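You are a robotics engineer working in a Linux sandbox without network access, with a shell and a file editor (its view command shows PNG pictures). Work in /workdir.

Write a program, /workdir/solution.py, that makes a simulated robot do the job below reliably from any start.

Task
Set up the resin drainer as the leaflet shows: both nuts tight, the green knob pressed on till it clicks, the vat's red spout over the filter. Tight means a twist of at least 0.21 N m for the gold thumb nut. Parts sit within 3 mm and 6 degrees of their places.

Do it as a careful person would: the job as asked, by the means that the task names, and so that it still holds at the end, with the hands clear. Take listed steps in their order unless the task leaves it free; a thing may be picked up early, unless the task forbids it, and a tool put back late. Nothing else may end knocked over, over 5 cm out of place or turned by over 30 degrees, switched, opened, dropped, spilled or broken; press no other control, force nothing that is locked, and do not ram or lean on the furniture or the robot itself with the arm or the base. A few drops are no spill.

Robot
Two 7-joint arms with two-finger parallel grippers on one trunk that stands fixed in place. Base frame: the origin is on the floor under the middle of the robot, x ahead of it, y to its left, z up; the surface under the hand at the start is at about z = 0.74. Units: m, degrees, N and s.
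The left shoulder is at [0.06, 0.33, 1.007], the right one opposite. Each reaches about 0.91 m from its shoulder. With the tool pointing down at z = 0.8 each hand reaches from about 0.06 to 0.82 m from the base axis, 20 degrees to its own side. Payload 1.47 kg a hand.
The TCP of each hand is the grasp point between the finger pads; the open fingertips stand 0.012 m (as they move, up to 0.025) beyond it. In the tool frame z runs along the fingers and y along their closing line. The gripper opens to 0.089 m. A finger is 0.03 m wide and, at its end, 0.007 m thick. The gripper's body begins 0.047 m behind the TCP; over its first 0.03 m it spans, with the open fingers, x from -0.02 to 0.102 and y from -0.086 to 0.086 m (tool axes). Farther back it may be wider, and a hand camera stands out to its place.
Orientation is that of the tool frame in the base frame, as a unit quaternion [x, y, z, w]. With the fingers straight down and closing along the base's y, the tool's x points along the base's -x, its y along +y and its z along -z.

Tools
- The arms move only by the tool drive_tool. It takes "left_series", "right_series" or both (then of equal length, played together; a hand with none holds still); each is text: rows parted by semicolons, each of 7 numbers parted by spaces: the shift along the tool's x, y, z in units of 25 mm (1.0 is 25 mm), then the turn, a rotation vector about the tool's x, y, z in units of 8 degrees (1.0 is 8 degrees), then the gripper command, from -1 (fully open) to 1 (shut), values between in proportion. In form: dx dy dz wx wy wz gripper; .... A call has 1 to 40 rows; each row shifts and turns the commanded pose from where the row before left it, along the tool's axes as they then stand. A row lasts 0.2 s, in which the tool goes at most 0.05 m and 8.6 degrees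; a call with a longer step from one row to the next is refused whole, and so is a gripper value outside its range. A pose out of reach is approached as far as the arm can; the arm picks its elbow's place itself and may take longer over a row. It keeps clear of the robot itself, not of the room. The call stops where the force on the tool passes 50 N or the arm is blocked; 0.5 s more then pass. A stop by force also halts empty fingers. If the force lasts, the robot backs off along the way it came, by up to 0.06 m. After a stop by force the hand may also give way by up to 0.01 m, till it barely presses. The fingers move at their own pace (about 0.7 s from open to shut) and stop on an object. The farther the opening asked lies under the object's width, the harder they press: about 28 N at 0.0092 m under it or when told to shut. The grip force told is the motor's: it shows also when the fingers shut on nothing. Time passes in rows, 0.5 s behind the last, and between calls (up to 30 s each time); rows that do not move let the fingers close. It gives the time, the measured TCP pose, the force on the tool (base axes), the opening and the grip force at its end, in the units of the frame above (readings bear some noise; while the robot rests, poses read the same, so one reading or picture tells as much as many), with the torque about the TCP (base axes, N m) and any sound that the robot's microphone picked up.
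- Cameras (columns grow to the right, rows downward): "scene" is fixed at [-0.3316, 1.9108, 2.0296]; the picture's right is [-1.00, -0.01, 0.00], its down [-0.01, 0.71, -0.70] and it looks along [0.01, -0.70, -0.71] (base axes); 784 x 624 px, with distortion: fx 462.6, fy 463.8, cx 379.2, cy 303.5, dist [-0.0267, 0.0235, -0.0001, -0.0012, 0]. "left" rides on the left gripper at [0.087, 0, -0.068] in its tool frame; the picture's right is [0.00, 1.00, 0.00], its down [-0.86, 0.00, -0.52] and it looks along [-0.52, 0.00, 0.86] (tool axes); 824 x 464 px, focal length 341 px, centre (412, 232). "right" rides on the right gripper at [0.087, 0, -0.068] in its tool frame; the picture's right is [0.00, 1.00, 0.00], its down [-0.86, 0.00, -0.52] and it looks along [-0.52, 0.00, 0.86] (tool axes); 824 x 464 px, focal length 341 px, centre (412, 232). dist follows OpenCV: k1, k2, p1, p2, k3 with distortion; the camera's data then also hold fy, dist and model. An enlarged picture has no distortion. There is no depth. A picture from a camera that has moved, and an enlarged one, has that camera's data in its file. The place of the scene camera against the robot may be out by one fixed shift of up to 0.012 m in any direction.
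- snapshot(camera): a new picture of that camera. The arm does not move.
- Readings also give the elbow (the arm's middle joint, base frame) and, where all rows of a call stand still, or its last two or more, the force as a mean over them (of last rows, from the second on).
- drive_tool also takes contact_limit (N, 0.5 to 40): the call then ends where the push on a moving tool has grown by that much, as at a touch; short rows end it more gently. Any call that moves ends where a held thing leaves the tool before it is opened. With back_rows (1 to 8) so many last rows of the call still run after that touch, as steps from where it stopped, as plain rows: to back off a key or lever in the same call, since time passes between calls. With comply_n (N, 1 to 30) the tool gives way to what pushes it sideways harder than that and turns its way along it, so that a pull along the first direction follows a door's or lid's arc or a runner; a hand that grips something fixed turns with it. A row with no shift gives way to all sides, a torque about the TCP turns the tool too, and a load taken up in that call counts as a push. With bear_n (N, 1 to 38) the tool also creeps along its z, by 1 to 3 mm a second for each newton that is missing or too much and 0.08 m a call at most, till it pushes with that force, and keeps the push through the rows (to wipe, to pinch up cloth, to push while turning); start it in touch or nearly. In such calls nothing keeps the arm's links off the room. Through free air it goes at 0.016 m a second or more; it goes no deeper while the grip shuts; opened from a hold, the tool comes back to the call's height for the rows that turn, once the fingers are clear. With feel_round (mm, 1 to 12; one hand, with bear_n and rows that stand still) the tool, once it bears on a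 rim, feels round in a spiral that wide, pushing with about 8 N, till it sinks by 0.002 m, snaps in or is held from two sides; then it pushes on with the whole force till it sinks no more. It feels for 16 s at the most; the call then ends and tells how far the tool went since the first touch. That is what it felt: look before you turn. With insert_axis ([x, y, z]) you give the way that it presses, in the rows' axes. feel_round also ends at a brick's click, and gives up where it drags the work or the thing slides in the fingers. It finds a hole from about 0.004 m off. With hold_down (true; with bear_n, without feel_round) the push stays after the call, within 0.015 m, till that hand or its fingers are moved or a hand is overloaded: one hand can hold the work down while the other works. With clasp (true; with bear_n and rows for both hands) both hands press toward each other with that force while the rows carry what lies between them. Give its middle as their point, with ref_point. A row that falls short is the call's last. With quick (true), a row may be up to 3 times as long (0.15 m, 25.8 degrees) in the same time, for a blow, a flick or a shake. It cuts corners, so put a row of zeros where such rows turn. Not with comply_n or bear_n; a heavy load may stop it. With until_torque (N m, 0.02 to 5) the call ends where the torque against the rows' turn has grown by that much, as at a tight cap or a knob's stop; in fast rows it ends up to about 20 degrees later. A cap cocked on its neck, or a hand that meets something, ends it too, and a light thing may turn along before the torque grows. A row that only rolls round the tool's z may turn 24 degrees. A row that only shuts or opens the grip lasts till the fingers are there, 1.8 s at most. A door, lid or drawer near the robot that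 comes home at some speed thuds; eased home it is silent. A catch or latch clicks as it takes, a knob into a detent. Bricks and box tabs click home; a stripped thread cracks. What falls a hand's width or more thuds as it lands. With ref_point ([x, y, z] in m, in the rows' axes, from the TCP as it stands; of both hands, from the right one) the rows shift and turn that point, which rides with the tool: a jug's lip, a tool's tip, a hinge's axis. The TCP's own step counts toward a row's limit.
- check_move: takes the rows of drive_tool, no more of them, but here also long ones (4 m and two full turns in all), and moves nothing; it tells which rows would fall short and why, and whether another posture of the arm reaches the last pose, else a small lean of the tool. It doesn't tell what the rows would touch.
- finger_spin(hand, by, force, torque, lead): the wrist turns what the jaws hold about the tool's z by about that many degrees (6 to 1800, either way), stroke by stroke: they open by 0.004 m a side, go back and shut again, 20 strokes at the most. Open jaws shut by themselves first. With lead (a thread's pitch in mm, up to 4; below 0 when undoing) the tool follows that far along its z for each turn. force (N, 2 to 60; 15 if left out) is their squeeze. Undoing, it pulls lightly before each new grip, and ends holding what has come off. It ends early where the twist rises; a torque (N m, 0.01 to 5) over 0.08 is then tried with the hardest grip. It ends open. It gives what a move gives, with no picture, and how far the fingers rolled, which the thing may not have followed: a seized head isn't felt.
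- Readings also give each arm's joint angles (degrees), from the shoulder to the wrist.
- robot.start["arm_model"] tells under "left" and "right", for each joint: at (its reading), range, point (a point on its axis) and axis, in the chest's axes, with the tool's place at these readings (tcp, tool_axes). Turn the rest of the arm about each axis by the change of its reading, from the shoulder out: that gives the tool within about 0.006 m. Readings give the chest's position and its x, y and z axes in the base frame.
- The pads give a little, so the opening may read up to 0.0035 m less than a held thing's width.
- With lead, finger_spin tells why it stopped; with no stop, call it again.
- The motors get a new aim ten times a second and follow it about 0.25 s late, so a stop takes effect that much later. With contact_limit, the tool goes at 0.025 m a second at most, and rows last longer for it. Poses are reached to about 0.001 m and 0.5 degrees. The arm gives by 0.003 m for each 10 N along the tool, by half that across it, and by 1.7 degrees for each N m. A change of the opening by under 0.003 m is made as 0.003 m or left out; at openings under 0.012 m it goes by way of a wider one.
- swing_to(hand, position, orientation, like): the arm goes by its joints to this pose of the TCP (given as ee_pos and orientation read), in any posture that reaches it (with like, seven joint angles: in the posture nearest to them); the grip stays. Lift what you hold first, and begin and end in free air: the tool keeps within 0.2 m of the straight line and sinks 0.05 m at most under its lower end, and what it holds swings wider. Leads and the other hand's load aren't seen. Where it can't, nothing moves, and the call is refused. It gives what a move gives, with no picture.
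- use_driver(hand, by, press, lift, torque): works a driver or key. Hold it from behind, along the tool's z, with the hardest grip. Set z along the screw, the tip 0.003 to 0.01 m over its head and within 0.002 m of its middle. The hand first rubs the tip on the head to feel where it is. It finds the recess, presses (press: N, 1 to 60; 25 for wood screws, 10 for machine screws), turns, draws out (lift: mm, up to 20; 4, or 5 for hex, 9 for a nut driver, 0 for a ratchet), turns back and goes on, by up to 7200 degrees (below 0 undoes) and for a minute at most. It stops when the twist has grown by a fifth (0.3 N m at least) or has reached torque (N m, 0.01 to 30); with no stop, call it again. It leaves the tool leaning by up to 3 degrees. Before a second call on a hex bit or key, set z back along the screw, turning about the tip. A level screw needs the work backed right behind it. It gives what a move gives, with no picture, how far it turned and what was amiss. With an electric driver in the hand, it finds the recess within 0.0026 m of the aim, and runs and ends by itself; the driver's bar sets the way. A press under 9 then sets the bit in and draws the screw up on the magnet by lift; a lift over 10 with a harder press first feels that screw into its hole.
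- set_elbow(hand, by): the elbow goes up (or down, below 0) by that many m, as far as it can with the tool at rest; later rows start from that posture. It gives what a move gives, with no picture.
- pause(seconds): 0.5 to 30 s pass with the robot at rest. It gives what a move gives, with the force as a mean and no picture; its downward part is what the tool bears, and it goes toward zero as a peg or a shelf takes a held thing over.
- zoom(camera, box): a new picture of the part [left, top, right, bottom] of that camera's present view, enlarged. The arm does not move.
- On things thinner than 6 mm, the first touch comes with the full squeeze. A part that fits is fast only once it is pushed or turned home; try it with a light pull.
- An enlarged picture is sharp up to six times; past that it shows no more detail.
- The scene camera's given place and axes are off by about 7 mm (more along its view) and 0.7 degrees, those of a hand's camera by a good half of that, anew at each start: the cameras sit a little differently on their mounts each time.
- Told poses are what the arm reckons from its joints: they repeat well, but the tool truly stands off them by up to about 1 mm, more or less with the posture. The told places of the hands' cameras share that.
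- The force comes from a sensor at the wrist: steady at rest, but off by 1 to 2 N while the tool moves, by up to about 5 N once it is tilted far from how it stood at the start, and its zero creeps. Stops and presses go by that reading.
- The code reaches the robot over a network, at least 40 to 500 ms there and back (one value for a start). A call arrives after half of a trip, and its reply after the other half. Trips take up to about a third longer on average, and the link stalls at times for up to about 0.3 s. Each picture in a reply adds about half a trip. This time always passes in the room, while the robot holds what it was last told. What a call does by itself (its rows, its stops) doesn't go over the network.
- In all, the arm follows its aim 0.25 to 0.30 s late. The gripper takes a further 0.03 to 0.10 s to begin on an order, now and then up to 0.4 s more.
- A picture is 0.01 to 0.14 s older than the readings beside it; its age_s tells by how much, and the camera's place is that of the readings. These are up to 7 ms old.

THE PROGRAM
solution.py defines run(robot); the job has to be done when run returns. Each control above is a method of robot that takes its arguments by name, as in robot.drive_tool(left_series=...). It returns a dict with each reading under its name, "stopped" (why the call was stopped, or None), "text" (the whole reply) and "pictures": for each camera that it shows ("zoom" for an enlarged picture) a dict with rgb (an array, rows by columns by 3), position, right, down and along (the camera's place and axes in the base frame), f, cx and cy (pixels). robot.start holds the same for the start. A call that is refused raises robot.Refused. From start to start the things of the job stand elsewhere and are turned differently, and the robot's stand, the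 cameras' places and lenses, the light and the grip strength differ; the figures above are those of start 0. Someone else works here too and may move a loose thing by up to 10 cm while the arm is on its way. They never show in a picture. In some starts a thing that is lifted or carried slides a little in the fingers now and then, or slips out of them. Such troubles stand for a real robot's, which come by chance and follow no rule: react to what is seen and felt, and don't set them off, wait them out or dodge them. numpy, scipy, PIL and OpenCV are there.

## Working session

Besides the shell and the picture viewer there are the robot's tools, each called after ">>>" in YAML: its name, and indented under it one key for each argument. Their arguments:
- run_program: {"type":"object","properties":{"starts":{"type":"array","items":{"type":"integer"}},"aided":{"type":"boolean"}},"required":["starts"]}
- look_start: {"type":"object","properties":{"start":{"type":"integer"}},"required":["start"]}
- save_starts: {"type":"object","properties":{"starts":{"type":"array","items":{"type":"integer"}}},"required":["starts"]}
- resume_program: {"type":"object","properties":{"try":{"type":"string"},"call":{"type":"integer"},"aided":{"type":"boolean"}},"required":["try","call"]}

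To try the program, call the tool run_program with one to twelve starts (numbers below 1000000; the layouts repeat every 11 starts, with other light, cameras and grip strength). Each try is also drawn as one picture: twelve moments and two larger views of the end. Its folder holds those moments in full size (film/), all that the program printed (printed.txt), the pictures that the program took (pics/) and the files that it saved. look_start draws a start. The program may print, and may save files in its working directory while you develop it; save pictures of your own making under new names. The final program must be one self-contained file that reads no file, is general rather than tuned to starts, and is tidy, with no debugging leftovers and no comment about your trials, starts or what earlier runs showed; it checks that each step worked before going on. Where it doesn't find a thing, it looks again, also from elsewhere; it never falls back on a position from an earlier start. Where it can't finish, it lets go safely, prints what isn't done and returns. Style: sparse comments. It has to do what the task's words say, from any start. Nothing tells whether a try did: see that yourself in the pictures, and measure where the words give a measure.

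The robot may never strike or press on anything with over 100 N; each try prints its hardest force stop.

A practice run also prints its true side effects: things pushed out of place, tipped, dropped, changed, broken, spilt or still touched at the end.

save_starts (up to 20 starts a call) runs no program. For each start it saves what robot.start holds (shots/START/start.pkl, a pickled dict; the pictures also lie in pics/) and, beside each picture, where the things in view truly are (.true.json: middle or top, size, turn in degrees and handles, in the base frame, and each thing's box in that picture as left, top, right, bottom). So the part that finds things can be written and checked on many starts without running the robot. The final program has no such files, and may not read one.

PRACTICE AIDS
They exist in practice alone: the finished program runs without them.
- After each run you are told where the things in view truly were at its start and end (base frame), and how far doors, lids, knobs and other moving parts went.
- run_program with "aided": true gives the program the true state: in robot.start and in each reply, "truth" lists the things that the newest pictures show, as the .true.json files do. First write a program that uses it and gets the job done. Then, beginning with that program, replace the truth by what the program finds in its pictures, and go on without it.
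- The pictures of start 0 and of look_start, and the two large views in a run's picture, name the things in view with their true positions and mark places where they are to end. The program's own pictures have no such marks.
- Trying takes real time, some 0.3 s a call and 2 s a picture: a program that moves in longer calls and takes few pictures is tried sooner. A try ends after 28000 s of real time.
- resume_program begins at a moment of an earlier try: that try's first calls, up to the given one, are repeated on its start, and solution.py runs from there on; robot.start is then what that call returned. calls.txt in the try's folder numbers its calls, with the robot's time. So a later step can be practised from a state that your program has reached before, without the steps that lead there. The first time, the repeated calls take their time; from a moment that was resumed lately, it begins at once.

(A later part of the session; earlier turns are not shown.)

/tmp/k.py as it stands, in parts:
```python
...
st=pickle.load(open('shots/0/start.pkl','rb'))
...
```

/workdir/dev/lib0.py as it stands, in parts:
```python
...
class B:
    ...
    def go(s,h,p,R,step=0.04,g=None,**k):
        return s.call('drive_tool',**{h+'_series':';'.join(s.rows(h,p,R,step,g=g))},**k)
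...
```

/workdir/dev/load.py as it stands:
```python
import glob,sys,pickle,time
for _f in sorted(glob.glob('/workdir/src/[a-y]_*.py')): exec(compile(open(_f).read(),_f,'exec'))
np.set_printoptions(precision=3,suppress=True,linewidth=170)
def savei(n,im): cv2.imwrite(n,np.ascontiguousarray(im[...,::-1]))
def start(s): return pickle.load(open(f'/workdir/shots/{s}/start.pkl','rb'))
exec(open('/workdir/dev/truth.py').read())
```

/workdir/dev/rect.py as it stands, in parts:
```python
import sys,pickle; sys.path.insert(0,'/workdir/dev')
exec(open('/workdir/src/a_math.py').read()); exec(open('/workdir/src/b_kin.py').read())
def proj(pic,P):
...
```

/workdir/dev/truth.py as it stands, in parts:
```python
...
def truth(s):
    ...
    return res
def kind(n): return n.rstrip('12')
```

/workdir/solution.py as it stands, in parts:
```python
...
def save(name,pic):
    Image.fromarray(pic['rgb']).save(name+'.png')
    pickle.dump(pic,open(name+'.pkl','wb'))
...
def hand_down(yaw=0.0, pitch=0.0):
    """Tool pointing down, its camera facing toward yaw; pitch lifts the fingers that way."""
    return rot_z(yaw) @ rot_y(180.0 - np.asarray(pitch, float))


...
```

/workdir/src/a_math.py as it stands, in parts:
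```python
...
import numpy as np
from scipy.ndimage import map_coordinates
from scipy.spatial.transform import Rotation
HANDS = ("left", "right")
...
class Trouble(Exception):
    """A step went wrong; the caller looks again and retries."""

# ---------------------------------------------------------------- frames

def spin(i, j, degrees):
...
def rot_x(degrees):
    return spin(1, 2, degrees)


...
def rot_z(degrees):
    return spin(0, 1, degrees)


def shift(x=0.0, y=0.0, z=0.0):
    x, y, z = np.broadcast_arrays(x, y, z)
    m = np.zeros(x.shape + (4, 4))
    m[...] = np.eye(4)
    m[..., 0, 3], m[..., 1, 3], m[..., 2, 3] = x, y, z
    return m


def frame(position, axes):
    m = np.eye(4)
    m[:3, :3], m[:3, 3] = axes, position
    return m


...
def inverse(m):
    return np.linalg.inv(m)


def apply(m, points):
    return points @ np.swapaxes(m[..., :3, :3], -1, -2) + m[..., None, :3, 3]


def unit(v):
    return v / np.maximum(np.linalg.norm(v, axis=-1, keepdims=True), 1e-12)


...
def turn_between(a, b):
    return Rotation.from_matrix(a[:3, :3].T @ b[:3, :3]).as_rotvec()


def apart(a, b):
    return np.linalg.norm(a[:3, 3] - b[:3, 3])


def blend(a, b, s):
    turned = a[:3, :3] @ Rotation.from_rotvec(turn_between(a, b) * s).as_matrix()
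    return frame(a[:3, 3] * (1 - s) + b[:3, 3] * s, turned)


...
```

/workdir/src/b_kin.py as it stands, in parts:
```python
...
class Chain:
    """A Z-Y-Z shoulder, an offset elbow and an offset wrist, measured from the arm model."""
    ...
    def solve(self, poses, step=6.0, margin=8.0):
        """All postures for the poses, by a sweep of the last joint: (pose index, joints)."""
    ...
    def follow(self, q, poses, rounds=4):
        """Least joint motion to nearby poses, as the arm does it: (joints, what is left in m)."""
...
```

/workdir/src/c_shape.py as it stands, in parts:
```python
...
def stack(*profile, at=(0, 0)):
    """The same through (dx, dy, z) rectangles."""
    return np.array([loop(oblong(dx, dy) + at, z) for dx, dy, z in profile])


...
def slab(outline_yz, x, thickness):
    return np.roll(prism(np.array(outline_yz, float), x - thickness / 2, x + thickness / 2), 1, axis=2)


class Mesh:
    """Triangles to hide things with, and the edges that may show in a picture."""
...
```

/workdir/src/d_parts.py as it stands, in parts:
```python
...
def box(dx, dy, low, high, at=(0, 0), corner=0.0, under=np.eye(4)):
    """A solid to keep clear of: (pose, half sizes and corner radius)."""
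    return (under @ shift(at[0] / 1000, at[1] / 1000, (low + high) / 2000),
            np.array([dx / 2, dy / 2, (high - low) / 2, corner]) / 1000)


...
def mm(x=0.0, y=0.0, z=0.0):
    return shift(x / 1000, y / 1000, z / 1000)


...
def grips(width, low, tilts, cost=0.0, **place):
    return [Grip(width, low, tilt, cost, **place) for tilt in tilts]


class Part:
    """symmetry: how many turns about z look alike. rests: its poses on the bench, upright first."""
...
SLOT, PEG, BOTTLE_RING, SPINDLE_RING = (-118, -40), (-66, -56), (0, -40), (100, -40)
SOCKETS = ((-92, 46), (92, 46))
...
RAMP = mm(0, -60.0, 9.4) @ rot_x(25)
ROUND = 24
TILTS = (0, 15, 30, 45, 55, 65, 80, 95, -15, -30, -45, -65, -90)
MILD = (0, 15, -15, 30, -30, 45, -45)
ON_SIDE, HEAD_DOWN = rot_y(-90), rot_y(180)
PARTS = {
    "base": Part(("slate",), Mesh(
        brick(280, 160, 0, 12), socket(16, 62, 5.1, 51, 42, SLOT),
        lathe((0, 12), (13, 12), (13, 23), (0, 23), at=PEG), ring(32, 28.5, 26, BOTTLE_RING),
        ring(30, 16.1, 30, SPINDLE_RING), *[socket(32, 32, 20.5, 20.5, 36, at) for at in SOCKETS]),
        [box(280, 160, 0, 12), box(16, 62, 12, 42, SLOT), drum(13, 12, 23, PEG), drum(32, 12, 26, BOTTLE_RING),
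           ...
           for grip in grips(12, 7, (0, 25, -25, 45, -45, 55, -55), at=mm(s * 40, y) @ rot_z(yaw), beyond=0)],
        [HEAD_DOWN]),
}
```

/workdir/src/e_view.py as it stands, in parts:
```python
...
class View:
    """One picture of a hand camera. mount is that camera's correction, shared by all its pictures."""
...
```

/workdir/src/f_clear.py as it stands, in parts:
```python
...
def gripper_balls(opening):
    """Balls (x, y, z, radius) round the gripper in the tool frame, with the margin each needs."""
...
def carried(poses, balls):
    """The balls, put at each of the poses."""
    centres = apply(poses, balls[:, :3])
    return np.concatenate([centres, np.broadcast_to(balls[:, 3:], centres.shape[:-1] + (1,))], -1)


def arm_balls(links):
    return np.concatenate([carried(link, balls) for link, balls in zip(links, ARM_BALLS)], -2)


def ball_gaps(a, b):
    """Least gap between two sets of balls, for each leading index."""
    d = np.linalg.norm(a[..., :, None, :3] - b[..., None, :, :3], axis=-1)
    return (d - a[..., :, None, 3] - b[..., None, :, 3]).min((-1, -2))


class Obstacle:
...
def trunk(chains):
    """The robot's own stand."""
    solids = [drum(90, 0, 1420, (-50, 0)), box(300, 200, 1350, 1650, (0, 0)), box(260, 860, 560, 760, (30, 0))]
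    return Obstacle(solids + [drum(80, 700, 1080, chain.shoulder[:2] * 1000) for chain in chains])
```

View /tmp/m.png

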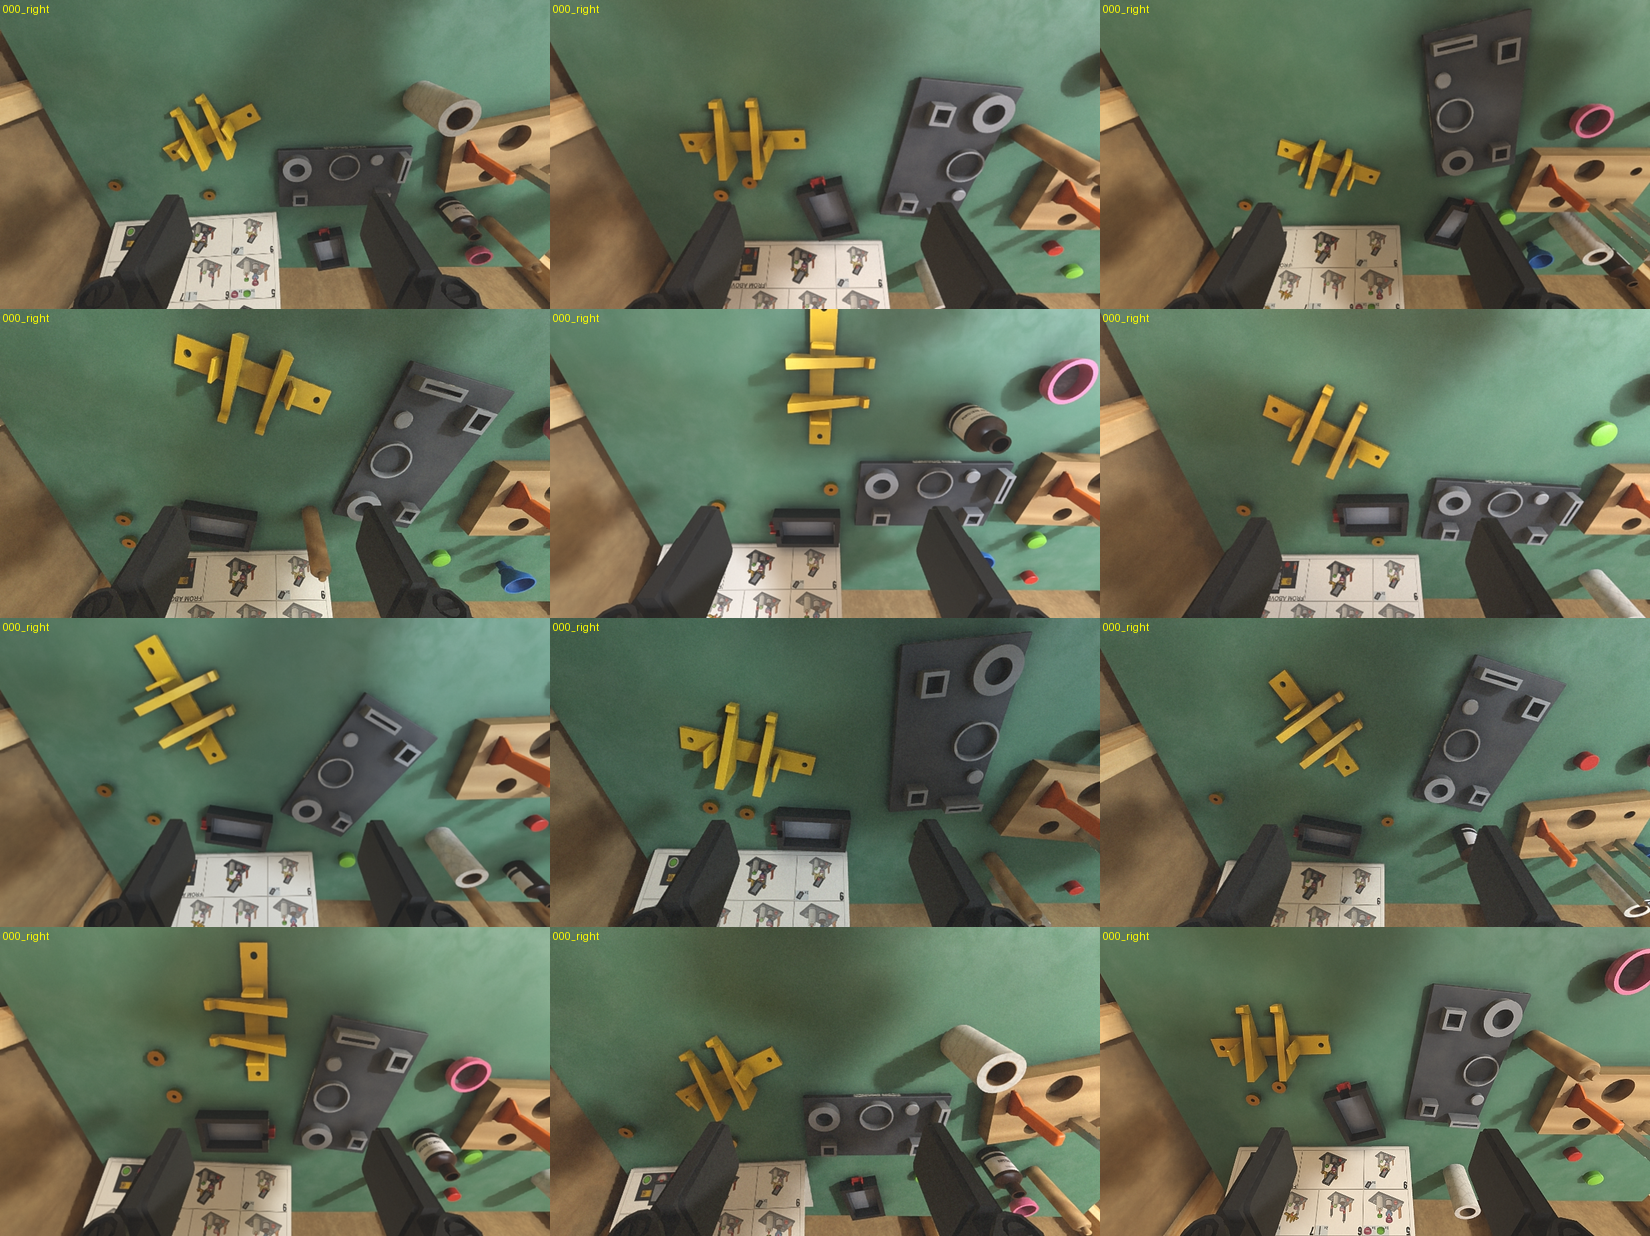

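```bash
cd /workdir && python3 - <<'E'
import re
s=open('src/d_parts.py').read()
s=s.replace("TILTS = (0, 15, 30, 45, 55, 65, 80, 95, -15, -30, -45, -65, -90)","TILTS = (0, 15, -15, 30, -30, 45, -45, -55, 65, -65, -78, 90, -90)")
s=s.replace('''        [HEAD_DOWN]),
}''','''        [HEAD_DOWN]),
    "leaflet": Part(("white",), Mesh(slab([(-97, 0), (-93, 0), (41, 264), (37, 266)], 0, 420)),
                    [box(430, 20, 0, 305, under=mm(0, -95) @ rot_x(-27)), box(430, 200, 0, 25),
                     box(430, 130, 0, 140, (0, 35))]),
}


def kind(name):
    return name.rstrip("12")


def part(name):
    return PARTS[kind(name)]''')
open('src/d_parts.py','w').write(s)
E
cat > src/g_plan.py <<'E'
# ---------------------------------------------------------------- planning

HOME = np.array([15.0, -25.0, 0.0, 120.0, 0.0, 80.0, 0.0])


class Stroke:
    """A straight move to or from a working pose, with the jaws' opening and what they hold."""

    def __init__(self, world=(0, 0, 0), back=0.0, opening=WIDEST, load=None, cost=0.0):
        self.world, self.back, self.opening, self.load, self.cost = np.array(world, float), back, opening, load, cost

    def poses(self, working, share):
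        return shift(*self.world * share) @ working @ shift(0, 0, -self.back * share)

    def shares(self, step):
        return np.linspace(0, 1, int((np.linalg.norm(self.world) + self.back) / step) + 2)


class Way:
    """How one hand comes to a working pose and leaves it."""

    def __init__(self, hand, index, pose, come, go, joints, cost, blockers):
        self.hand, self.index, self.pose, self.come, self.go = hand, index, pose, come, go
        self.joints, self.cost, self.blockers = joints, cost, blockers
        self.grip = None


def load_balls(name, in_hand):
    return np.column_stack([apply(in_hand, part(name).skin), np.full(len(part(name).skin), 0.002)])


class Planner:
    """Plans for one hand among the things as they stand now."""

    def __init__(self, rig, hand, room, poses):
        self.hand, self.chain, self.now = hand, rig.chain[hand], rig.joints(hand)
        self.things = {name: Obstacle(part(name).solids, pose) for name, pose in poses.items()}
        self.things["room"] = Obstacle(room)
        self.trunk = trunk(rig.chain.values())
        links = rig.chain[other(hand)].links(rig.joints(other(hand)))
        self.mate = np.concatenate([arm_balls(links), carried(links[3], gripper_balls(WIDEST)[::3])])

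    def gaps(self, balls, skip=()):
        return {name: thing.gaps(balls) for name, thing in self.things.items() if name not in skip}

    def own_gap(self, arm, hand):
        """Gap of an arm and its hand to the rest of the robot."""
        both = np.concatenate([arm[:, 1:], hand], 1)
        return np.minimum.reduce([self.trunk.gaps(both), ball_gaps(both, self.mate) - 0.02,
                                  ball_gaps(hand, arm[:, :5])])

    def hand_gaps(self, poses, stroke, work, touched):
        """Gaps of the gripper and its load along a stroke; the fingers may reach round the work."""
        along = np.stack([stroke.poses(poses, share) for share in stroke.shares(0.012)], 1)
        balls = gripper_balls(stroke.opening)
        gaps = self.gaps(carried(along, balls).reshape(len(poses), -1, 4), [work])
        if stroke.load is not None:
            swept = carried(along[:, ::2], stroke.load).reshape(len(poses), -1, 4)
            for name, gap in self.gaps(swept, ["room", work, *touched]).items():
                gaps[name] = np.minimum(gaps[name], gap)
        elif work in self.things:
            gaps[work] = self.things[work].gaps(carried(along, balls).reshape(len(poses), -1, 4)) + 0.0075
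        return gaps

    def posture_cost(self, q, travel):
        elbow = self.chain.links(q)[1][:, 2, 3] - self.chain.shoulder[2]
        return (np.maximum(0, 30 - self.chain.room(q)) / 25 + np.maximum(0, 55 - q[:, 3]) / 30
                + np.maximum(0, 0.1 - elbow) * 4 + np.abs(q - HOME)[:, :6].sum(1) / 700
                + travel * np.abs(q - self.now).max(1) / 250)

    def way(self, poses, come, go, work=None, touched=(), movable=(), travel=1.0, costs=0.0):
        """The best way to one of the poses, or None. Things in movable may stand in it, at a price."""
        def price(gaps):
            total = np.zeros(len(next(iter(gaps.values()))))
            for name, gap in gaps.items():
                total += np.where(gap < 0, 4.0 if name in movable else np.inf, 0)
            near = [gap for name, gap in gaps.items() if name not in ("room", work, *touched)]
            return total + np.clip(1 - np.min(near, axis=0, initial=1) / 0.015, 0, 1)

        index = np.flatnonzero(np.linalg.norm(poses[:, :3, 3] - self.chain.shoulder, axis=1) < 0.91)
        if not len(index):
            return None
        inward, outward = (self.hand_gaps(poses[index], stroke, work, touched) for stroke in (come, go))
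        gaps = {name: np.minimum(inward.get(name, 1), outward.get(name, 1)) for name in {*inward, *outward}}
        cost = price(gaps) + (np.zeros(len(poses)) + costs)[index]
        free = np.flatnonzero(np.isfinite(cost))
        if not len(free):
            return None
        k, q = self.chain.solve(poses[index[free]], step=7.0, margin=10.0)
        k = free[k]
        cost = cost[k] + self.posture_cost(q, travel)
        order = np.argsort(cost)
        for batch in np.split(order, [40, 200, 800, 2400])[:4]:
            if not len(batch):
                break
            working, total = poses[index[k[batch]]], cost[batch]
            arms, ends, sound = [], [], np.ones(len(batch), bool)
            for stroke in (come, go):
                at = q[batch]
                for share in stroke.shares(0.03):
                    at, left = self.chain.follow(at, stroke.poses(working, share), 3 if share else 0)
                    links = self.chain.links(at)
                    arms.append(arm_balls(links))
                    sound &= (left < 5e-4) & (self.chain.room(at) > 8) & (at[:, 3] > 29)
                    sound &= self.own_gap(arms[-1], carried(links[3], gripper_balls(stroke.opening)[:14])) > 0.005
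                ends.append(at)
            arm_gaps = {name: gap - 0.004 for name, gap in self.gaps(np.concatenate(arms, 1)).items()}
            total = np.where(sound, total + price(arm_gaps), np.inf)
            best = total.argmin()
            if np.isfinite(total[best]):
                j = k[batch[best]]
                blockers = {name for name in movable if name in gaps and min(gaps[name][j], arm_gaps[name][best]) < 0}
                return Way(self.hand, index[j], working[best], come, go, ends[0][best],
                           total[best] + come.cost + go.cost, blockers)
        return None

    def clearance(self, q, opening, load):
        """Least gap of the whole arm at each posture."""
        links = self.chain.links(q)
        arm, balls = arm_balls(links), gripper_balls(opening)
        hand = carried(links[3], balls if load is None else np.concatenate([balls, load[::2]]))
        own = self.own_gap(arm, np.concatenate([hand[:, :14], hand[:, 14::6]], 1))
        return np.minimum(np.min(list(self.gaps(np.concatenate([arm, hand], 1)).values()), axis=0), own + 0.02)

    def route(self, goal, opening, load, seed=0):
        """Postures that lead to goal along free straight lines in joint space, or None."""
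        ends = np.array([self.now, goal])
        end_tools, end_gaps = self.chain.tool(ends), self.clearance(ends, opening, load)

        def free(a, b):
            q = a + (b - a) * np.linspace(0, 1, int(np.linalg.norm(b - a) / 1.2) + 2)[:, None]
            for some in (q[::8], q):
                tools = self.chain.tool(some)[:, :3, 3]
                away = np.linalg.norm(tools[:, None] - end_tools[:, :3, 3], axis=2)
                needed = np.minimum(0.028, (np.minimum(end_gaps, 0.012) - 0.002 + 0.15 * away).min(1))
                if (self.clearance(some, opening, load) < needed).any():
                    return False
            return True

        rng, nodes, known = np.random.default_rng(seed), ends, {}
        for attempt in range(7):
            if attempt:
                more = self.detours(ends, end_tools, attempt, rng)
                nodes = np.concatenate([nodes, more[self.clearance(more, opening, load) > 0.028]])
            length = np.abs(nodes[:, None] - nodes).max(2) + 0.3 * np.linalg.norm(nodes[:, None] - nodes, axis=2) + 45
            for _ in range(40):
                for (i, j), good in known.items():
                    length[i, j] = length[j, i] = length[i, j] if good else np.inf
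                before = dijkstra(length, indices=1, return_predecessors=True)[1]
                if before[0] < 0:
                    break
                path = [0]
                while path[-1] != 1:
                    path.append(before[path[-1]])
                for leg in zip(path, path[1:]):
                    if leg not in known:
                        known[leg] = free(*nodes[list(leg)])
                    if not known[leg]:
                        break
                else:
                    return nodes[path[1:]]
        return None

    def detours(self, ends, tools, attempt, rng):
        """Postures to go by: the ends raised and drawn in, then more and more scattered ones."""
        share = rng.random((12 * attempt, 1))
        q = np.concatenate([np.repeat(ends, 8, axis=0), ends[0] * (1 - share) + ends[1] * share])
        q[16:] += rng.normal(0, 8 * (attempt - 1), q[16:].shape)
        start = self.chain.tool(q)
        inward = unit((self.chain.shoulder - start[:, :3, 3]) * [1, 1, 0])
        step = inward * rng.uniform(0, 0.07 * attempt, (len(q), 1)) + Z * rng.uniform(0.03, 0.2, (len(q), 1))
        step[16:, 2] = np.maximum(0, BENCH + rng.uniform(0.25, 0.5, len(q) - 16) - start[16:, 2, 3])
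        for share in np.linspace(0.25, 1, 4):
            q = self.chain.follow(q, shift(*step.T * share) @ start, 2)[0]
        return q[(self.chain.room(q) > 10) & (q[:, 3] > 35)]
E
sed -i 's/^from scipy.ndimage import map_coordinates/from scipy.sparse.csgraph import dijkstra/' src/a_math.py
python3 - <<'E'
s=open('/workdir/src/a_math.py').read()
s=s.replace('''# ---------------------------------------------------------------- frames
''','''def other(hand):
    return HANDS[hand == "left"]


# ---------------------------------------------------------------- frames
''')
open('/workdir/src/a_math.py','w').write(s)
s=open('/workdir/dev/truth.py').read()
s=s.replace("def kind(n): return n.rstrip('12')\n","")
open('/workdir/dev/truth.py','w').write(s)
E
cat > src/h_rig.py <<'E'
# ---------------------------------------------------------------- the robot

class Rig:
    """The robot's calls, in terms of poses."""

    def __init__(self, robot):
        self.robot, self.state = robot, dict(robot.start)
        chest = frame(self.state["chest position"], np.array(self.state["chest axes"]).T)
        self.chain = {hand: Chain(self.state["arm_model"][hand], chest) for hand in HANDS}
        self.mount = {hand: np.eye(4) for hand in HANDS}
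        self.asked = {hand: self.opening(hand) for hand in HANDS}

    def call(self, name, **arguments):
        try:
            reply = getattr(self.robot, name)(**arguments)
        except self.robot.Refused as refusal:
            raise Trouble(f"{name} was refused: {refusal}") from None
        self.state.update(reply)
        return reply

    def tool(self, hand):
        return frame(self.state[hand + "_ee_pos"], Rotation.from_quat(self.state[hand + "_orientation"]).as_matrix())

    def joints(self, hand):
        return np.array(self.state[hand + "_joint angles"], float)

    def opening(self, hand):
        return float(self.state[hand + "_opening"])

    def force(self, hand):
        return np.array(self.state[hand + "_ft_force"], float)

    def view(self, hand, picture):
        return View(picture, hand, self.mount[hand], self.tool(hand), self.opening(hand))

    def snapshot(self, hand):
        return self.view(hand, self.call("snapshot", camera=hand)["pictures"][hand])

    def zoom(self, hand, box):
        return self.view(hand, self.call("zoom", camera=hand, box=[int(v) for v in box])["pictures"]["zoom"])

    def rows(self, hand, steps, **options):
        """Play (shift, turn) steps, given along the tool's axes."""
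        grip = np.clip(1 - 2 * self.asked[hand] / WIDEST, -1, 1)
        text = ";".join(" ".join(f"{v:.4f}" for v in (*step[:3] / 0.025, *np.degrees(step[3:]) / 8, grip))
                        for step in np.asarray(steps, float))
        return self.call("drive_tool", **{hand + "_series": text}, **options)

    def drive(self, hand, *goals, speed=0.1, rest=0, **options):
        """Straight lines through the goals."""
        here, steps = self.tool(hand), []
        for goal in goals:
            turn = turn_between(here, goal)
            count = int(max(apart(here, goal) / (0.2 * speed), np.degrees(np.linalg.norm(turn)) / 5)) + 1
            for k in range(count):
                along = blend(here, goal, k / count)[:3, :3].T @ (goal[:3, 3] - here[:3, 3])
                steps.append(np.concatenate([along, turn]) / count)
            here = goal
        steps += [np.zeros(6)] * rest
        for first in range(0, len(steps), 40):
            reply = self.rows(hand, steps[first:first + 40], **options)
            if reply["stopped"]:
                break
        return reply

    def jaws(self, hand, opening):
        self.asked[hand] = min(opening, WIDEST)
        return self.rows(hand, np.zeros((1, 6)))

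    def swing(self, hand, goal):
        """To a posture, in legs short enough for the arm to keep to the line in joint space."""
        chain, start = self.chain[hand], self.joints(hand)
        path = chain.tool(start + (goal - start) * np.linspace(0, 1, 21)[:, None])[:, :3, 3]
        line = path[0] + (path[-1] - path[0]) * np.linspace(0, 1, 21)[:, None]
        if np.linalg.norm(path - line, axis=1).max() > 0.14 or path[:, 2].min() < min(path[[0, -1], 2]) - 0.03:
            self.swing(hand, (start + goal) / 2)
            return self.swing(hand, goal)
        pose = chain.tool(goal)
        reply = self.call("swing_to", hand=hand, position=pose[:3, 3].tolist(), like=goal.tolist(),
                          orientation=Rotation.from_matrix(pose[:3, :3]).as_quat().tolist())
        if reply["stopped"]:
            raise Trouble(f"the {hand} arm stopped: {reply['stopped']}")
        return reply
E
cat > /tmp/a.py <<'E'
exec(open('/workdir/dev/load.py').read())
class R: pass
def seats(B):
    c=B@mm(0,46,174)
    return {'scraper':B@mm(*SLOT,12),'cap':B@mm(*PEG,12),'spindle':B@mm(*SPINDLE_RING,12),'bottle':B@mm(*BOTTLE_RING,12),'funnel':B@mm(*BOTTLE_RING,94),'roll':B@mm(*SPINDLE_RING,30),
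    'knob':B@mm(*SPINDLE_RING,140),'filter':B@mm(*BOTTLE_RING,122),'post1':B@mm(*SOCKETS[0],12),'post2':B@mm(*SOCKETS[1],12),'cradle':c,'nut1':c@mm(-92,0,7.3),'nut2':c@mm(92,0,7.3),'vat':c@RAMP@mm(0,70,0)}
DEPTH=dict(scraper=30,cap=11,spindle=18,bottle=14,funnel=18,roll=123,knob=13,filter=27,post=24,cradle=22,nut=14,vat=25)
DY={}
for s in range(11):
    r=R(); r.start=start(s); rig=Rig(r); P=truth(s); P.pop('leaflet',0)
    for h,sg in zip(HANDS,(1,-1)):
        rig.state[h+'_joint angles']=np.array([sg*0,-50,0,150,0,90,0.])
    room=[box(820,1500,700,740,(620,0)),box(100,2000,0,2000,(1065,0))]
    t0=time.time(); out=[]
    for name,S in seats(P['base']).items():
        if name not in P: out.append(name+'?'); continue
        p=part(name); res={}
        for h in HANDS:
            pl=Planner(rig,h,room,P); turns=rot_z(np.arange(p.symmetry)*360/p.symmetry)
            pk=[];st=[]
            for g in p.grips:
                ld=load_balls(name,inverse(g.pose)); op=min(g.width+0.016,WIDEST)
                w=pl.way(P[name]@turns@g.pose,Stroke(back=0.07,opening=op),Stroke((0,0,0.05),opening=g.width,load=ld),name,['block'] if kind(name) in('post','scraper') else [],[n for n in P if n not in('base','block',name)],travel=0)
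                pk.append(w.cost+g.cost if w else np.inf)
                if w: w.grip=g
                res[h,len(pk)-1]=w
            pl=Planner(rig,h,room,{**P,name:S})
            for g in p.grips:
                ld=load_balls(name,inverse(g.pose)); op=min(g.width+0.010,WIDEST)
                w=pl.way(S@turns@g.pose,Stroke((0,0,DEPTH[kind(name)]/1000+0.012),opening=g.width,load=ld),Stroke(back=0.06,opening=op),name,list(P),travel=0)
                st.append(w.cost if w else np.inf)
            res[h]=(np.array(pk),np.array(st))
        tot={(h,i):res[h][0][i]+res[h][1][i] for h in HANDS for i in range(len(p.grips))}
        k=min(tot,key=tot.get)
        if np.isfinite(tot[k]): out.append(f'{name}:{k[0][0]}{p.grips[k[1]].tilt}/{tot[k]:.1f}'+(str(res[k].blockers) if res[k].blockers else ''))
        else: out.append(f'{name}:!!pick{min(res[h][0].min() for h in HANDS):.1f} seat{min(res[h][1].min() for h in HANDS):.1f}')
        P[name]=S
    print(s,round(time.time()-t0),' '.join(out),flush=True)
E
timeout 560 python3 /tmp/a.py
```

```text
0 19 scraper:l0/0.6 cap:l-55/13.4{'post2', 'funnel'} spindle:l0/0.3 bottle:l0/0.4 funnel:l-30/1.7 roll:l0/0.3 knob:r-30/1.5 filter:l0/0.4 post1:l15/1.0 post2:l0/0.4 cradle:r0/0.3 nut1:r-15/0.9 nut2:r0/0.3 vat:r0/1.0
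1 16 scraper:l0/0.3 cap:l-15/1.6 spindle:l-30/1.5 bottle:l0/1.0 funnel:!!pickinf seat0.2 roll:r0/0.3 knob:l-30/1.8 filter:l-78/5.5 post1:l-15/0.9 post2:r-30/1.8 cradle:r0/1.5 nut1:r-15/1.0 nut2:r0/0.4 vat:r-45/24.6{'funnel', 'filter', 'cradle', 'bottle'}
2 18 scraper:l0/0.4 cap:l-15/1.3 spindle:l0/0.3 bottle:l0/0.4 funnel:l0/0.4 roll:l-45/2.4 knob:l-45/7.3{'post1'} filter:r0/0.4 post1:l-15/0.9 post2:l0/0.3 cradle:r0/0.3 nut1:r0/0.4 nut2:r0/0.3 vat:r0/1.0
3 19 scraper:l0/0.3 cap:l-15/0.9 spindle:l0/0.3 bottle:l-30/2.1 funnel:l-30/3.1 roll:l0/0.6 knob:l-15/0.9 filter:l0/0.3 post1:l0/0.3 post2:l0/0.3 cradle:r0/0.3 nut1:r0/0.4 nut2:r0/0.4 vat:r45/28.1{'knob', 'nut2', 'cradle', 'post2'}
4 17 scraper:l0/0.3 cap:l15/2.0 spindle:r0/0.4 bottle:l-45/2.6 funnel:l30/1.8 roll:l0/0.4 knob:l-15/1.0 filter:l0/0.3 post1:l0/0.5 post2:l0/0.4 cradle:l0/0.3 nut1:r0/0.5 nut2:r-15/1.0 vat:r0/1.0
5 17 scraper:l0/0.3 cap:!!pick12.2 seat0.2 spindle:l0/0.5 bottle:l0/0.3 funnel:l-15/1.1 roll:l0/0.4 knob:l15/1.0 filter:l0/0.3 post1:l0/0.4 post2:l-15/1.0 cradle:!!pick0.2 seat0.2 nut1:r-30/2.0 nut2:r15/0.9 vat:r-45/2.2
6 16 scraper:l0/0.3 cap:l15/0.9 spindle:l0/0.4 bottle:l-45/3.3 funnel:l0/0.9 roll:l-45/2.7 knob:l0/0.4 filter:l0/0.5 post1:l0/0.5 post2:l-15/1.0 cradle:!!pick0.2 seat0.2 nut1:r-45/2.3 nut2:r-15/1.1 vat:r45/2.1
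7 17 scraper:l0/0.3 cap:l15/0.9 spindle:l-45/2.5 bottle:l-30/1.5 funnel:r0/0.6 roll:l-15/1.0 knob:l-45/2.3 filter:l0/0.4 post1:l0/0.3 post2:l-15/0.9 cradle:r0/0.4 nut1:r0/0.4 nut2:r0/0.4 vat:r0/0.9
8 17 scraper:r0/0.4 cap:l-45/3.2 spindle:l-30/1.5 bottle:l0/0.4 funnel:r0/0.3 roll:l-55/8.4{'post2'} knob:r0/0.4 filter:l0/0.4 post1:l-30/1.5 post2:l0/0.4 cradle:r0/0.4 nut1:r0/0.4 nut2:r0/0.3 vat:r0/1.1
9 18 scraper:l0/0.4 cap:l15/0.9 spindle:r-30/1.4 bottle:r0/0.4 funnel:l0/0.5 roll:l-15/1.4 knob:l-30/1.6 filter:l0/0.3 post1:l0/0.3 post2:l0/0.4 cradle:r0/0.3 nut1:r0/0.3 nut2:r0/0.4 vat:r0/1.1
10 17 scraper:l0/0.3 cap:l-45/2.8 spindle:l-30/1.5 bottle:l0/0.4 funnel:l0/0.4 roll:l-30/1.7 knob:l-15/1.0 filter:l0/0.3 post1:l0/0.4 post2:l-15/0.9 cradle:l0/0.4 nut1:r0/0.3 nut2:r-15/0.9 vat:r0/0.9
```

```bash
cd /workdir && cat > dev/build.py <<'E'
import glob,sys
parts=[open(f).read() for f in sorted(glob.glob('/workdir/src/[a-y]_*.py'))]
parts+=[open(f).read() for f in sys.argv[1:]]
open('/workdir/solution.py','w').write('\n\n'.join(p.rstrip('\n')+'\n' for p in parts))
E
python3 - <<'E'
import pickle,numpy as np
S=pickle.load(open('/workdir/dev/S.pkl','rb'))
with open('/workdir/dev/s0.py','w') as f:
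    f.write('POSE0={'+','.join(f'"{k}":np.array({np.round(v,6).tolist()})' for k,v in S['pose'].items())+'}\n')
    f.write('MOUNT0={'+','.join(f'"{k}":np.array({np.round(v,6).tolist()})' for k,v in S['mount'].items())+'}\n')
for k,v in S['pose'].items(): print(k,(v[:3,3]*1000).round(1),np.degrees(np.arctan2(v[1,0],v[0,0])).round(2))
E
cat > dev/exp0.py <<'E'
import pickle,time
from PIL import Image
np.set_printoptions(precision=2,suppress=True,linewidth=200)
LOG=open('log.txt','a')
def log(*a): print(*a,file=LOG,flush=True)
def keep(name,v):
    Image.fromarray(v.rgb).save(name+'.png')
    pickle.dump(dict(rgb=v.rgb,told=v.told,f=v.f,centre=v.centre,hand=v.hand,tool=v.tool,opening=v.opening,mount=v.mount.copy()),open(name+'.pkl','wb'))
def seats(B):
    c=B@mm(0,46,174)
    return {'scraper':B@mm(*SLOT,12),'cap':B@mm(*PEG,12),'spindle':B@mm(*SPINDLE_RING,12),'bottle':B@mm(*BOTTLE_RING,12),'funnel':B@mm(*BOTTLE_RING,94),'roll':B@mm(*SPINDLE_RING,30),
    'knob':B@mm(*SPINDLE_RING,140),'filter':B@mm(*BOTTLE_RING,122),'post1':B@mm(*SOCKETS[0],12),'post2':B@mm(*SOCKETS[1],12),'cradle':c,'nut1':c@mm(-92,0,7.3),'nut2':c@mm(92,0,7.3),'vat':c@RAMP@mm(0,70,0)}
DEPTH=dict(scraper=30,cap=11,spindle=18,bottle=14,funnel=18,roll=123,knob=13,filter=27,post=24,cradle=22,nut=14,vat=25)
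class Lab:
    def __init__(s,robot):
        s.rig=Rig(robot)
        for h in HANDS: s.rig.mount[h][:]=MOUNT0[h]
        P={}
        for k,v in POSE0.items():
            n=k[:-1]+(str(int(k[-1])+1) if k[:-1] in('post','nut') else '')
            P[n]=v.copy()
        P['leaflet']=shift(0.9,-0.37,0.74)@rot_z(-90)
        s.P=P; s.room=[box(820,1500,700,740,(620,0)),box(100,2000,0,2000,(1065,0)),box(2000,100,0,2000,(600,-710))]
        s.S=seats(P['base']); s.load={h:None for h in HANDS}
    def pl(s,h,**more): return Planner(s.rig,h,s.room,{**s.P,**more})
    def travel(s,h,q):
        r=s.pl(h).route(q,s.rig.opening(h),s.load[h])
        for x in r:
            t=s.rig.state['clock']; q0=s.rig.joints(h); s.rig.swing(h,x); log('  swing',h,np.abs(x-q0).max().round(),round(s.rig.state['clock']-t,1),np.abs(s.rig.joints(h)-x).max().round(1))
    def park(s,h):
        sg=1 if h=='left' else -1
        w=s.pl(h).way((shift(0.36,sg*0.36,1.12)@hand_down(-sg*30))[None],Stroke(),Stroke()); s.travel(h,w.joints)
    def pick(s,h,n,gi=0,lift=0.05):
        p=part(n); g=p.grips[gi]; turns=rot_z(np.arange(p.symmetry)*360/p.symmetry); op=min(g.width+0.016,WIDEST)
        w=s.pl(h).way(s.P[n]@turns@g.pose,Stroke(back=0.07,opening=op),Stroke((0,0,lift),opening=g.width,load=load_balls(n,inverse(g.pose))),n,['block'] if kind(n) in('post','scraper') else [])
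        s.travel(h,w.joints); s.rig.jaws(h,op); keep(n+'_pre',s.rig.snapshot(h))
        s.rig.drive(h,w.pose@shift(0,0,-0.002),contact_limit=10); s.say(h,'near',w.pose)
        s.rig.drive(h,w.pose); s.say(h,'at',w.pose)
        s.rig.jaws(h,max(0,g.width-0.015)); s.say(h,'shut',w.pose)
        s.inhand=inverse(s.rig.tool(h))@s.P[n]@turns[w.index]; s.g=g
        s.rig.drive(h,shift(0,0,lift)@s.rig.tool(h),speed=0.06); s.say(h,'lifted',w.pose)
        del s.P[n]; s.load[h]=load_balls(n,s.inhand); keep(n+'_held',s.rig.snapshot(h))
    def over(s,h,n,above=0.008):
        p=part(n); turns=rot_z(np.arange(p.symmetry)*360/p.symmetry); g=s.g
        w=s.pl(h,**{n:s.S[n]}).way(s.S[n]@turns@inverse(s.inhand),Stroke((0,0,DEPTH[kind(n)]/1000+0.015),opening=g.width,load=s.load[h]),Stroke(back=0.06,opening=min(g.width+0.01,WIDEST)),n,list(s.P))
        s.travel(h,w.joints); s.rig.drive(h,shift(0,0,DEPTH[kind(n)]/1000+above)@w.pose); s.say(h,'over',w.pose); keep(n+'_over',s.rig.snapshot(h))
        s.w=w; return w.pose
    def leave(s,h,n):
        s.rig.jaws(h,s.g.width+0.01); s.say(h,'opened',s.w.pose); s.rig.drive(h,s.rig.tool(h)@shift(0,0,-0.06)); s.load[h]=None; s.P[n]=s.S[n]; keep(n+'_done',s.rig.snapshot(h))
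    def say(s,h,tag,ref):
        r=s.rig; t=r.tool(h); txt=[l for l in r.state['text'].split('\n') if not l.startswith(('left_','right_','chest','clock'))]
        log(tag,'t',r.state['clock'],'d',(t[:3,3]-ref[:3,3])*1000,'a',round(np.degrees(np.linalg.norm(turn_between(t,ref))),2),'F',r.force(h),'M',r.state[h+'_moment'],'w',r.opening(h),r.state[h+'_grasp_force'],r.state['stopped'],'|',' '.join(txt)[:330])
E
cat > /tmp/e.py <<'E'
def run(robot):
    L=Lab(robot); r=L.rig; h='left'
    L.park('right')
    L.pick(h,'spindle'); T=L.over(h,'spindle')
    for off in (3,2,1,0.5,0):
        r.drive(h,shift(off/1000,0,0.022)@T); r.drive(h,shift(off/1000,0,0.022)@T); L.say(h,f'start {off}',T)
        r.drive(h,shift(off/1000,0,0.008)@T,speed=0.01,contact_limit=6,rest=0); L.say(h,f' touch',T)
        r.drive(h,shift(0,0,0.024+T[2,3]-r.tool(h)[2,3])@r.tool(h))
    r.drive(h,shift(0.002,0,0.021)@T)
    r.rows(h,np.zeros((3,6)),bear_n=12,feel_round=4); L.say(h,'feel',T)
    r.rows(h,np.zeros((8,6)),bear_n=25); L.say(h,'bear',T)
    L.leave(h,'spindle')
    for n in ('post2','scraper'):
        L.pick(h,n); T=L.over(h,n); D=DEPTH[kind(n)]/1000
        for off in (2,1,0):
            r.drive(h,shift(off/1000,0,D+0.004)@T); r.drive(h,shift(off/1000,0,D+0.004)@T); L.say(h,f'start {off}',T)
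            r.drive(h,shift(off/1000,0,D-0.01)@T,speed=0.01,contact_limit=6,rest=0); L.say(h,f' touch',T)
            r.drive(h,shift(0,0,D+0.005+T[2,3]-r.tool(h)[2,3])@r.tool(h))
        r.drive(h,shift(0.0015,0,D+0.003)@T)
        r.rows(h,np.zeros((3,6)),bear_n=12,feel_round=4); L.say(h,'feel',T)
        r.rows(h,np.zeros((8,6)),bear_n=25); L.say(h,'bear',T)
        L.leave(h,n)
E
python3 dev/build.py dev/s0.py dev/exp0.py /tmp/e.py && python3 -c "import solution"
```

```text
base0 [581.3 -30.5 740. ] -169.74
block0 [649.6 250.3 740. ] -84.73
cradle0 [ 471.4 -287.2  740. ] 39.2
vat0 [ 694.1 -252.6  740. ] 2.48
bottle0 [667.4 437.7 740. ] 0.0
funnel0 [833.2 351.4 740. ] -0.0
filter0 [450.8 399.2 740. ] -0.0
spindle0 [493.  109.4 740. ] -0.0
roll0 [468.  274.3 740. ] -0.0
cap0 [914.8 290.6 740. ] 0.0
knob0 [803.1 -51.5 740. ] 0.0
nut0 [ 703.7 -436.3  740. ] -0.0
nut1 [ 614.3 -450.5  740. ] -0.0
post0 [686.2 344.  746. ] -84.28
post1 [692.4 279.3 746. ] -83.9
scraper0 [628.3 149.8 746. ] -81.86
```

>>> run_program:
  starts: [0]
  aided: true

```text
start 0: the program ran to its end; ended at 197 s after 101 calls; force stops 0; side effects: none; picture: runs/006_start0/film.png
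truly, at the start (base frame, m): drainer base middle [0.581, -0.031, 0.761], turned -170.0 degrees; square post middle [0.686, 0.344, 0.837], turned -85.0 degrees; square post middle [0.692, 0.279, 0.837], turned -85.0 degrees; small brown bottle middle [0.667, 0.438, 0.79], turned 94.0 degrees; blue funnel middle [0.833, 0.351, 0.767], turned -92.0 degrees; pink filter middle [0.45, 0.399, 0.759], turned -104.0 degrees; yellow cradle middle [0.48, -0.299, 0.769], turned 39.0 degrees; small black vat middle [0.694, -0.259, 0.754], turned 3.0 degrees; orange scraper middle [0.628, 0.15, 0.808], turned -85.0 degrees; red bottle top middle [0.914, 0.29, 0.749], turned 10.0 degrees; wooden spindle middle [0.493, 0.109, 0.812], turned 172.0 degrees; short paper roll middle [0.468, 0.274, 0.795], turned -84.0 degrees; gold thumb nut middle [0.704, -0.437, 0.747], turned 164.0 degrees; gold thumb nut middle [0.614, -0.451, 0.747], turned -177.0 degrees; green knob middle [0.803, -0.052, 0.749], turned 52.0 degrees; wooden parts block middle [0.649, 0.25, 0.757], turned -85.0 degrees
truly, at the end (base frame, m): drainer base middle [0.581, -0.031, 0.761], turned -170.0 degrees; square post middle [0.686, 0.346, 0.837], turned -85.0 degrees; square post middle [0.491, -0.043, 0.85], turned -168.0 degrees; small brown bottle middle [0.667, 0.438, 0.79], turned 94.0 degrees; blue funnel middle [0.833, 0.351, 0.767], turned -92.0 degrees; pink filter middle [0.45, 0.399, 0.759], turned -104.0 degrees; yellow cradle middle [0.48, -0.299, 0.769], turned 39.0 degrees; small black vat middle [0.694, -0.259, 0.754], turned 3.0 degrees; orange scraper middle [0.691, 0.029, 0.816], turned 10.0 degrees; red bottle top middle [0.914, 0.29, 0.749], turned 10.0 degrees; wooden spindle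 middle [0.474, -0.003, 0.827], turned 154.0 degrees; short paper roll middle [0.468, 0.274, 0.795], turned -84.0 degrees; gold thumb nut middle [0.704, -0.437, 0.747], turned 164.0 degrees; gold thumb nut middle [0.614, -0.451, 0.747], turned -177.0 degrees; green knob middle [0.803, -0.052, 0.749], turned 52.0 degrees; wooden parts block middle [0.649, 0.252, 0.757], turned -85.0 degrees
```

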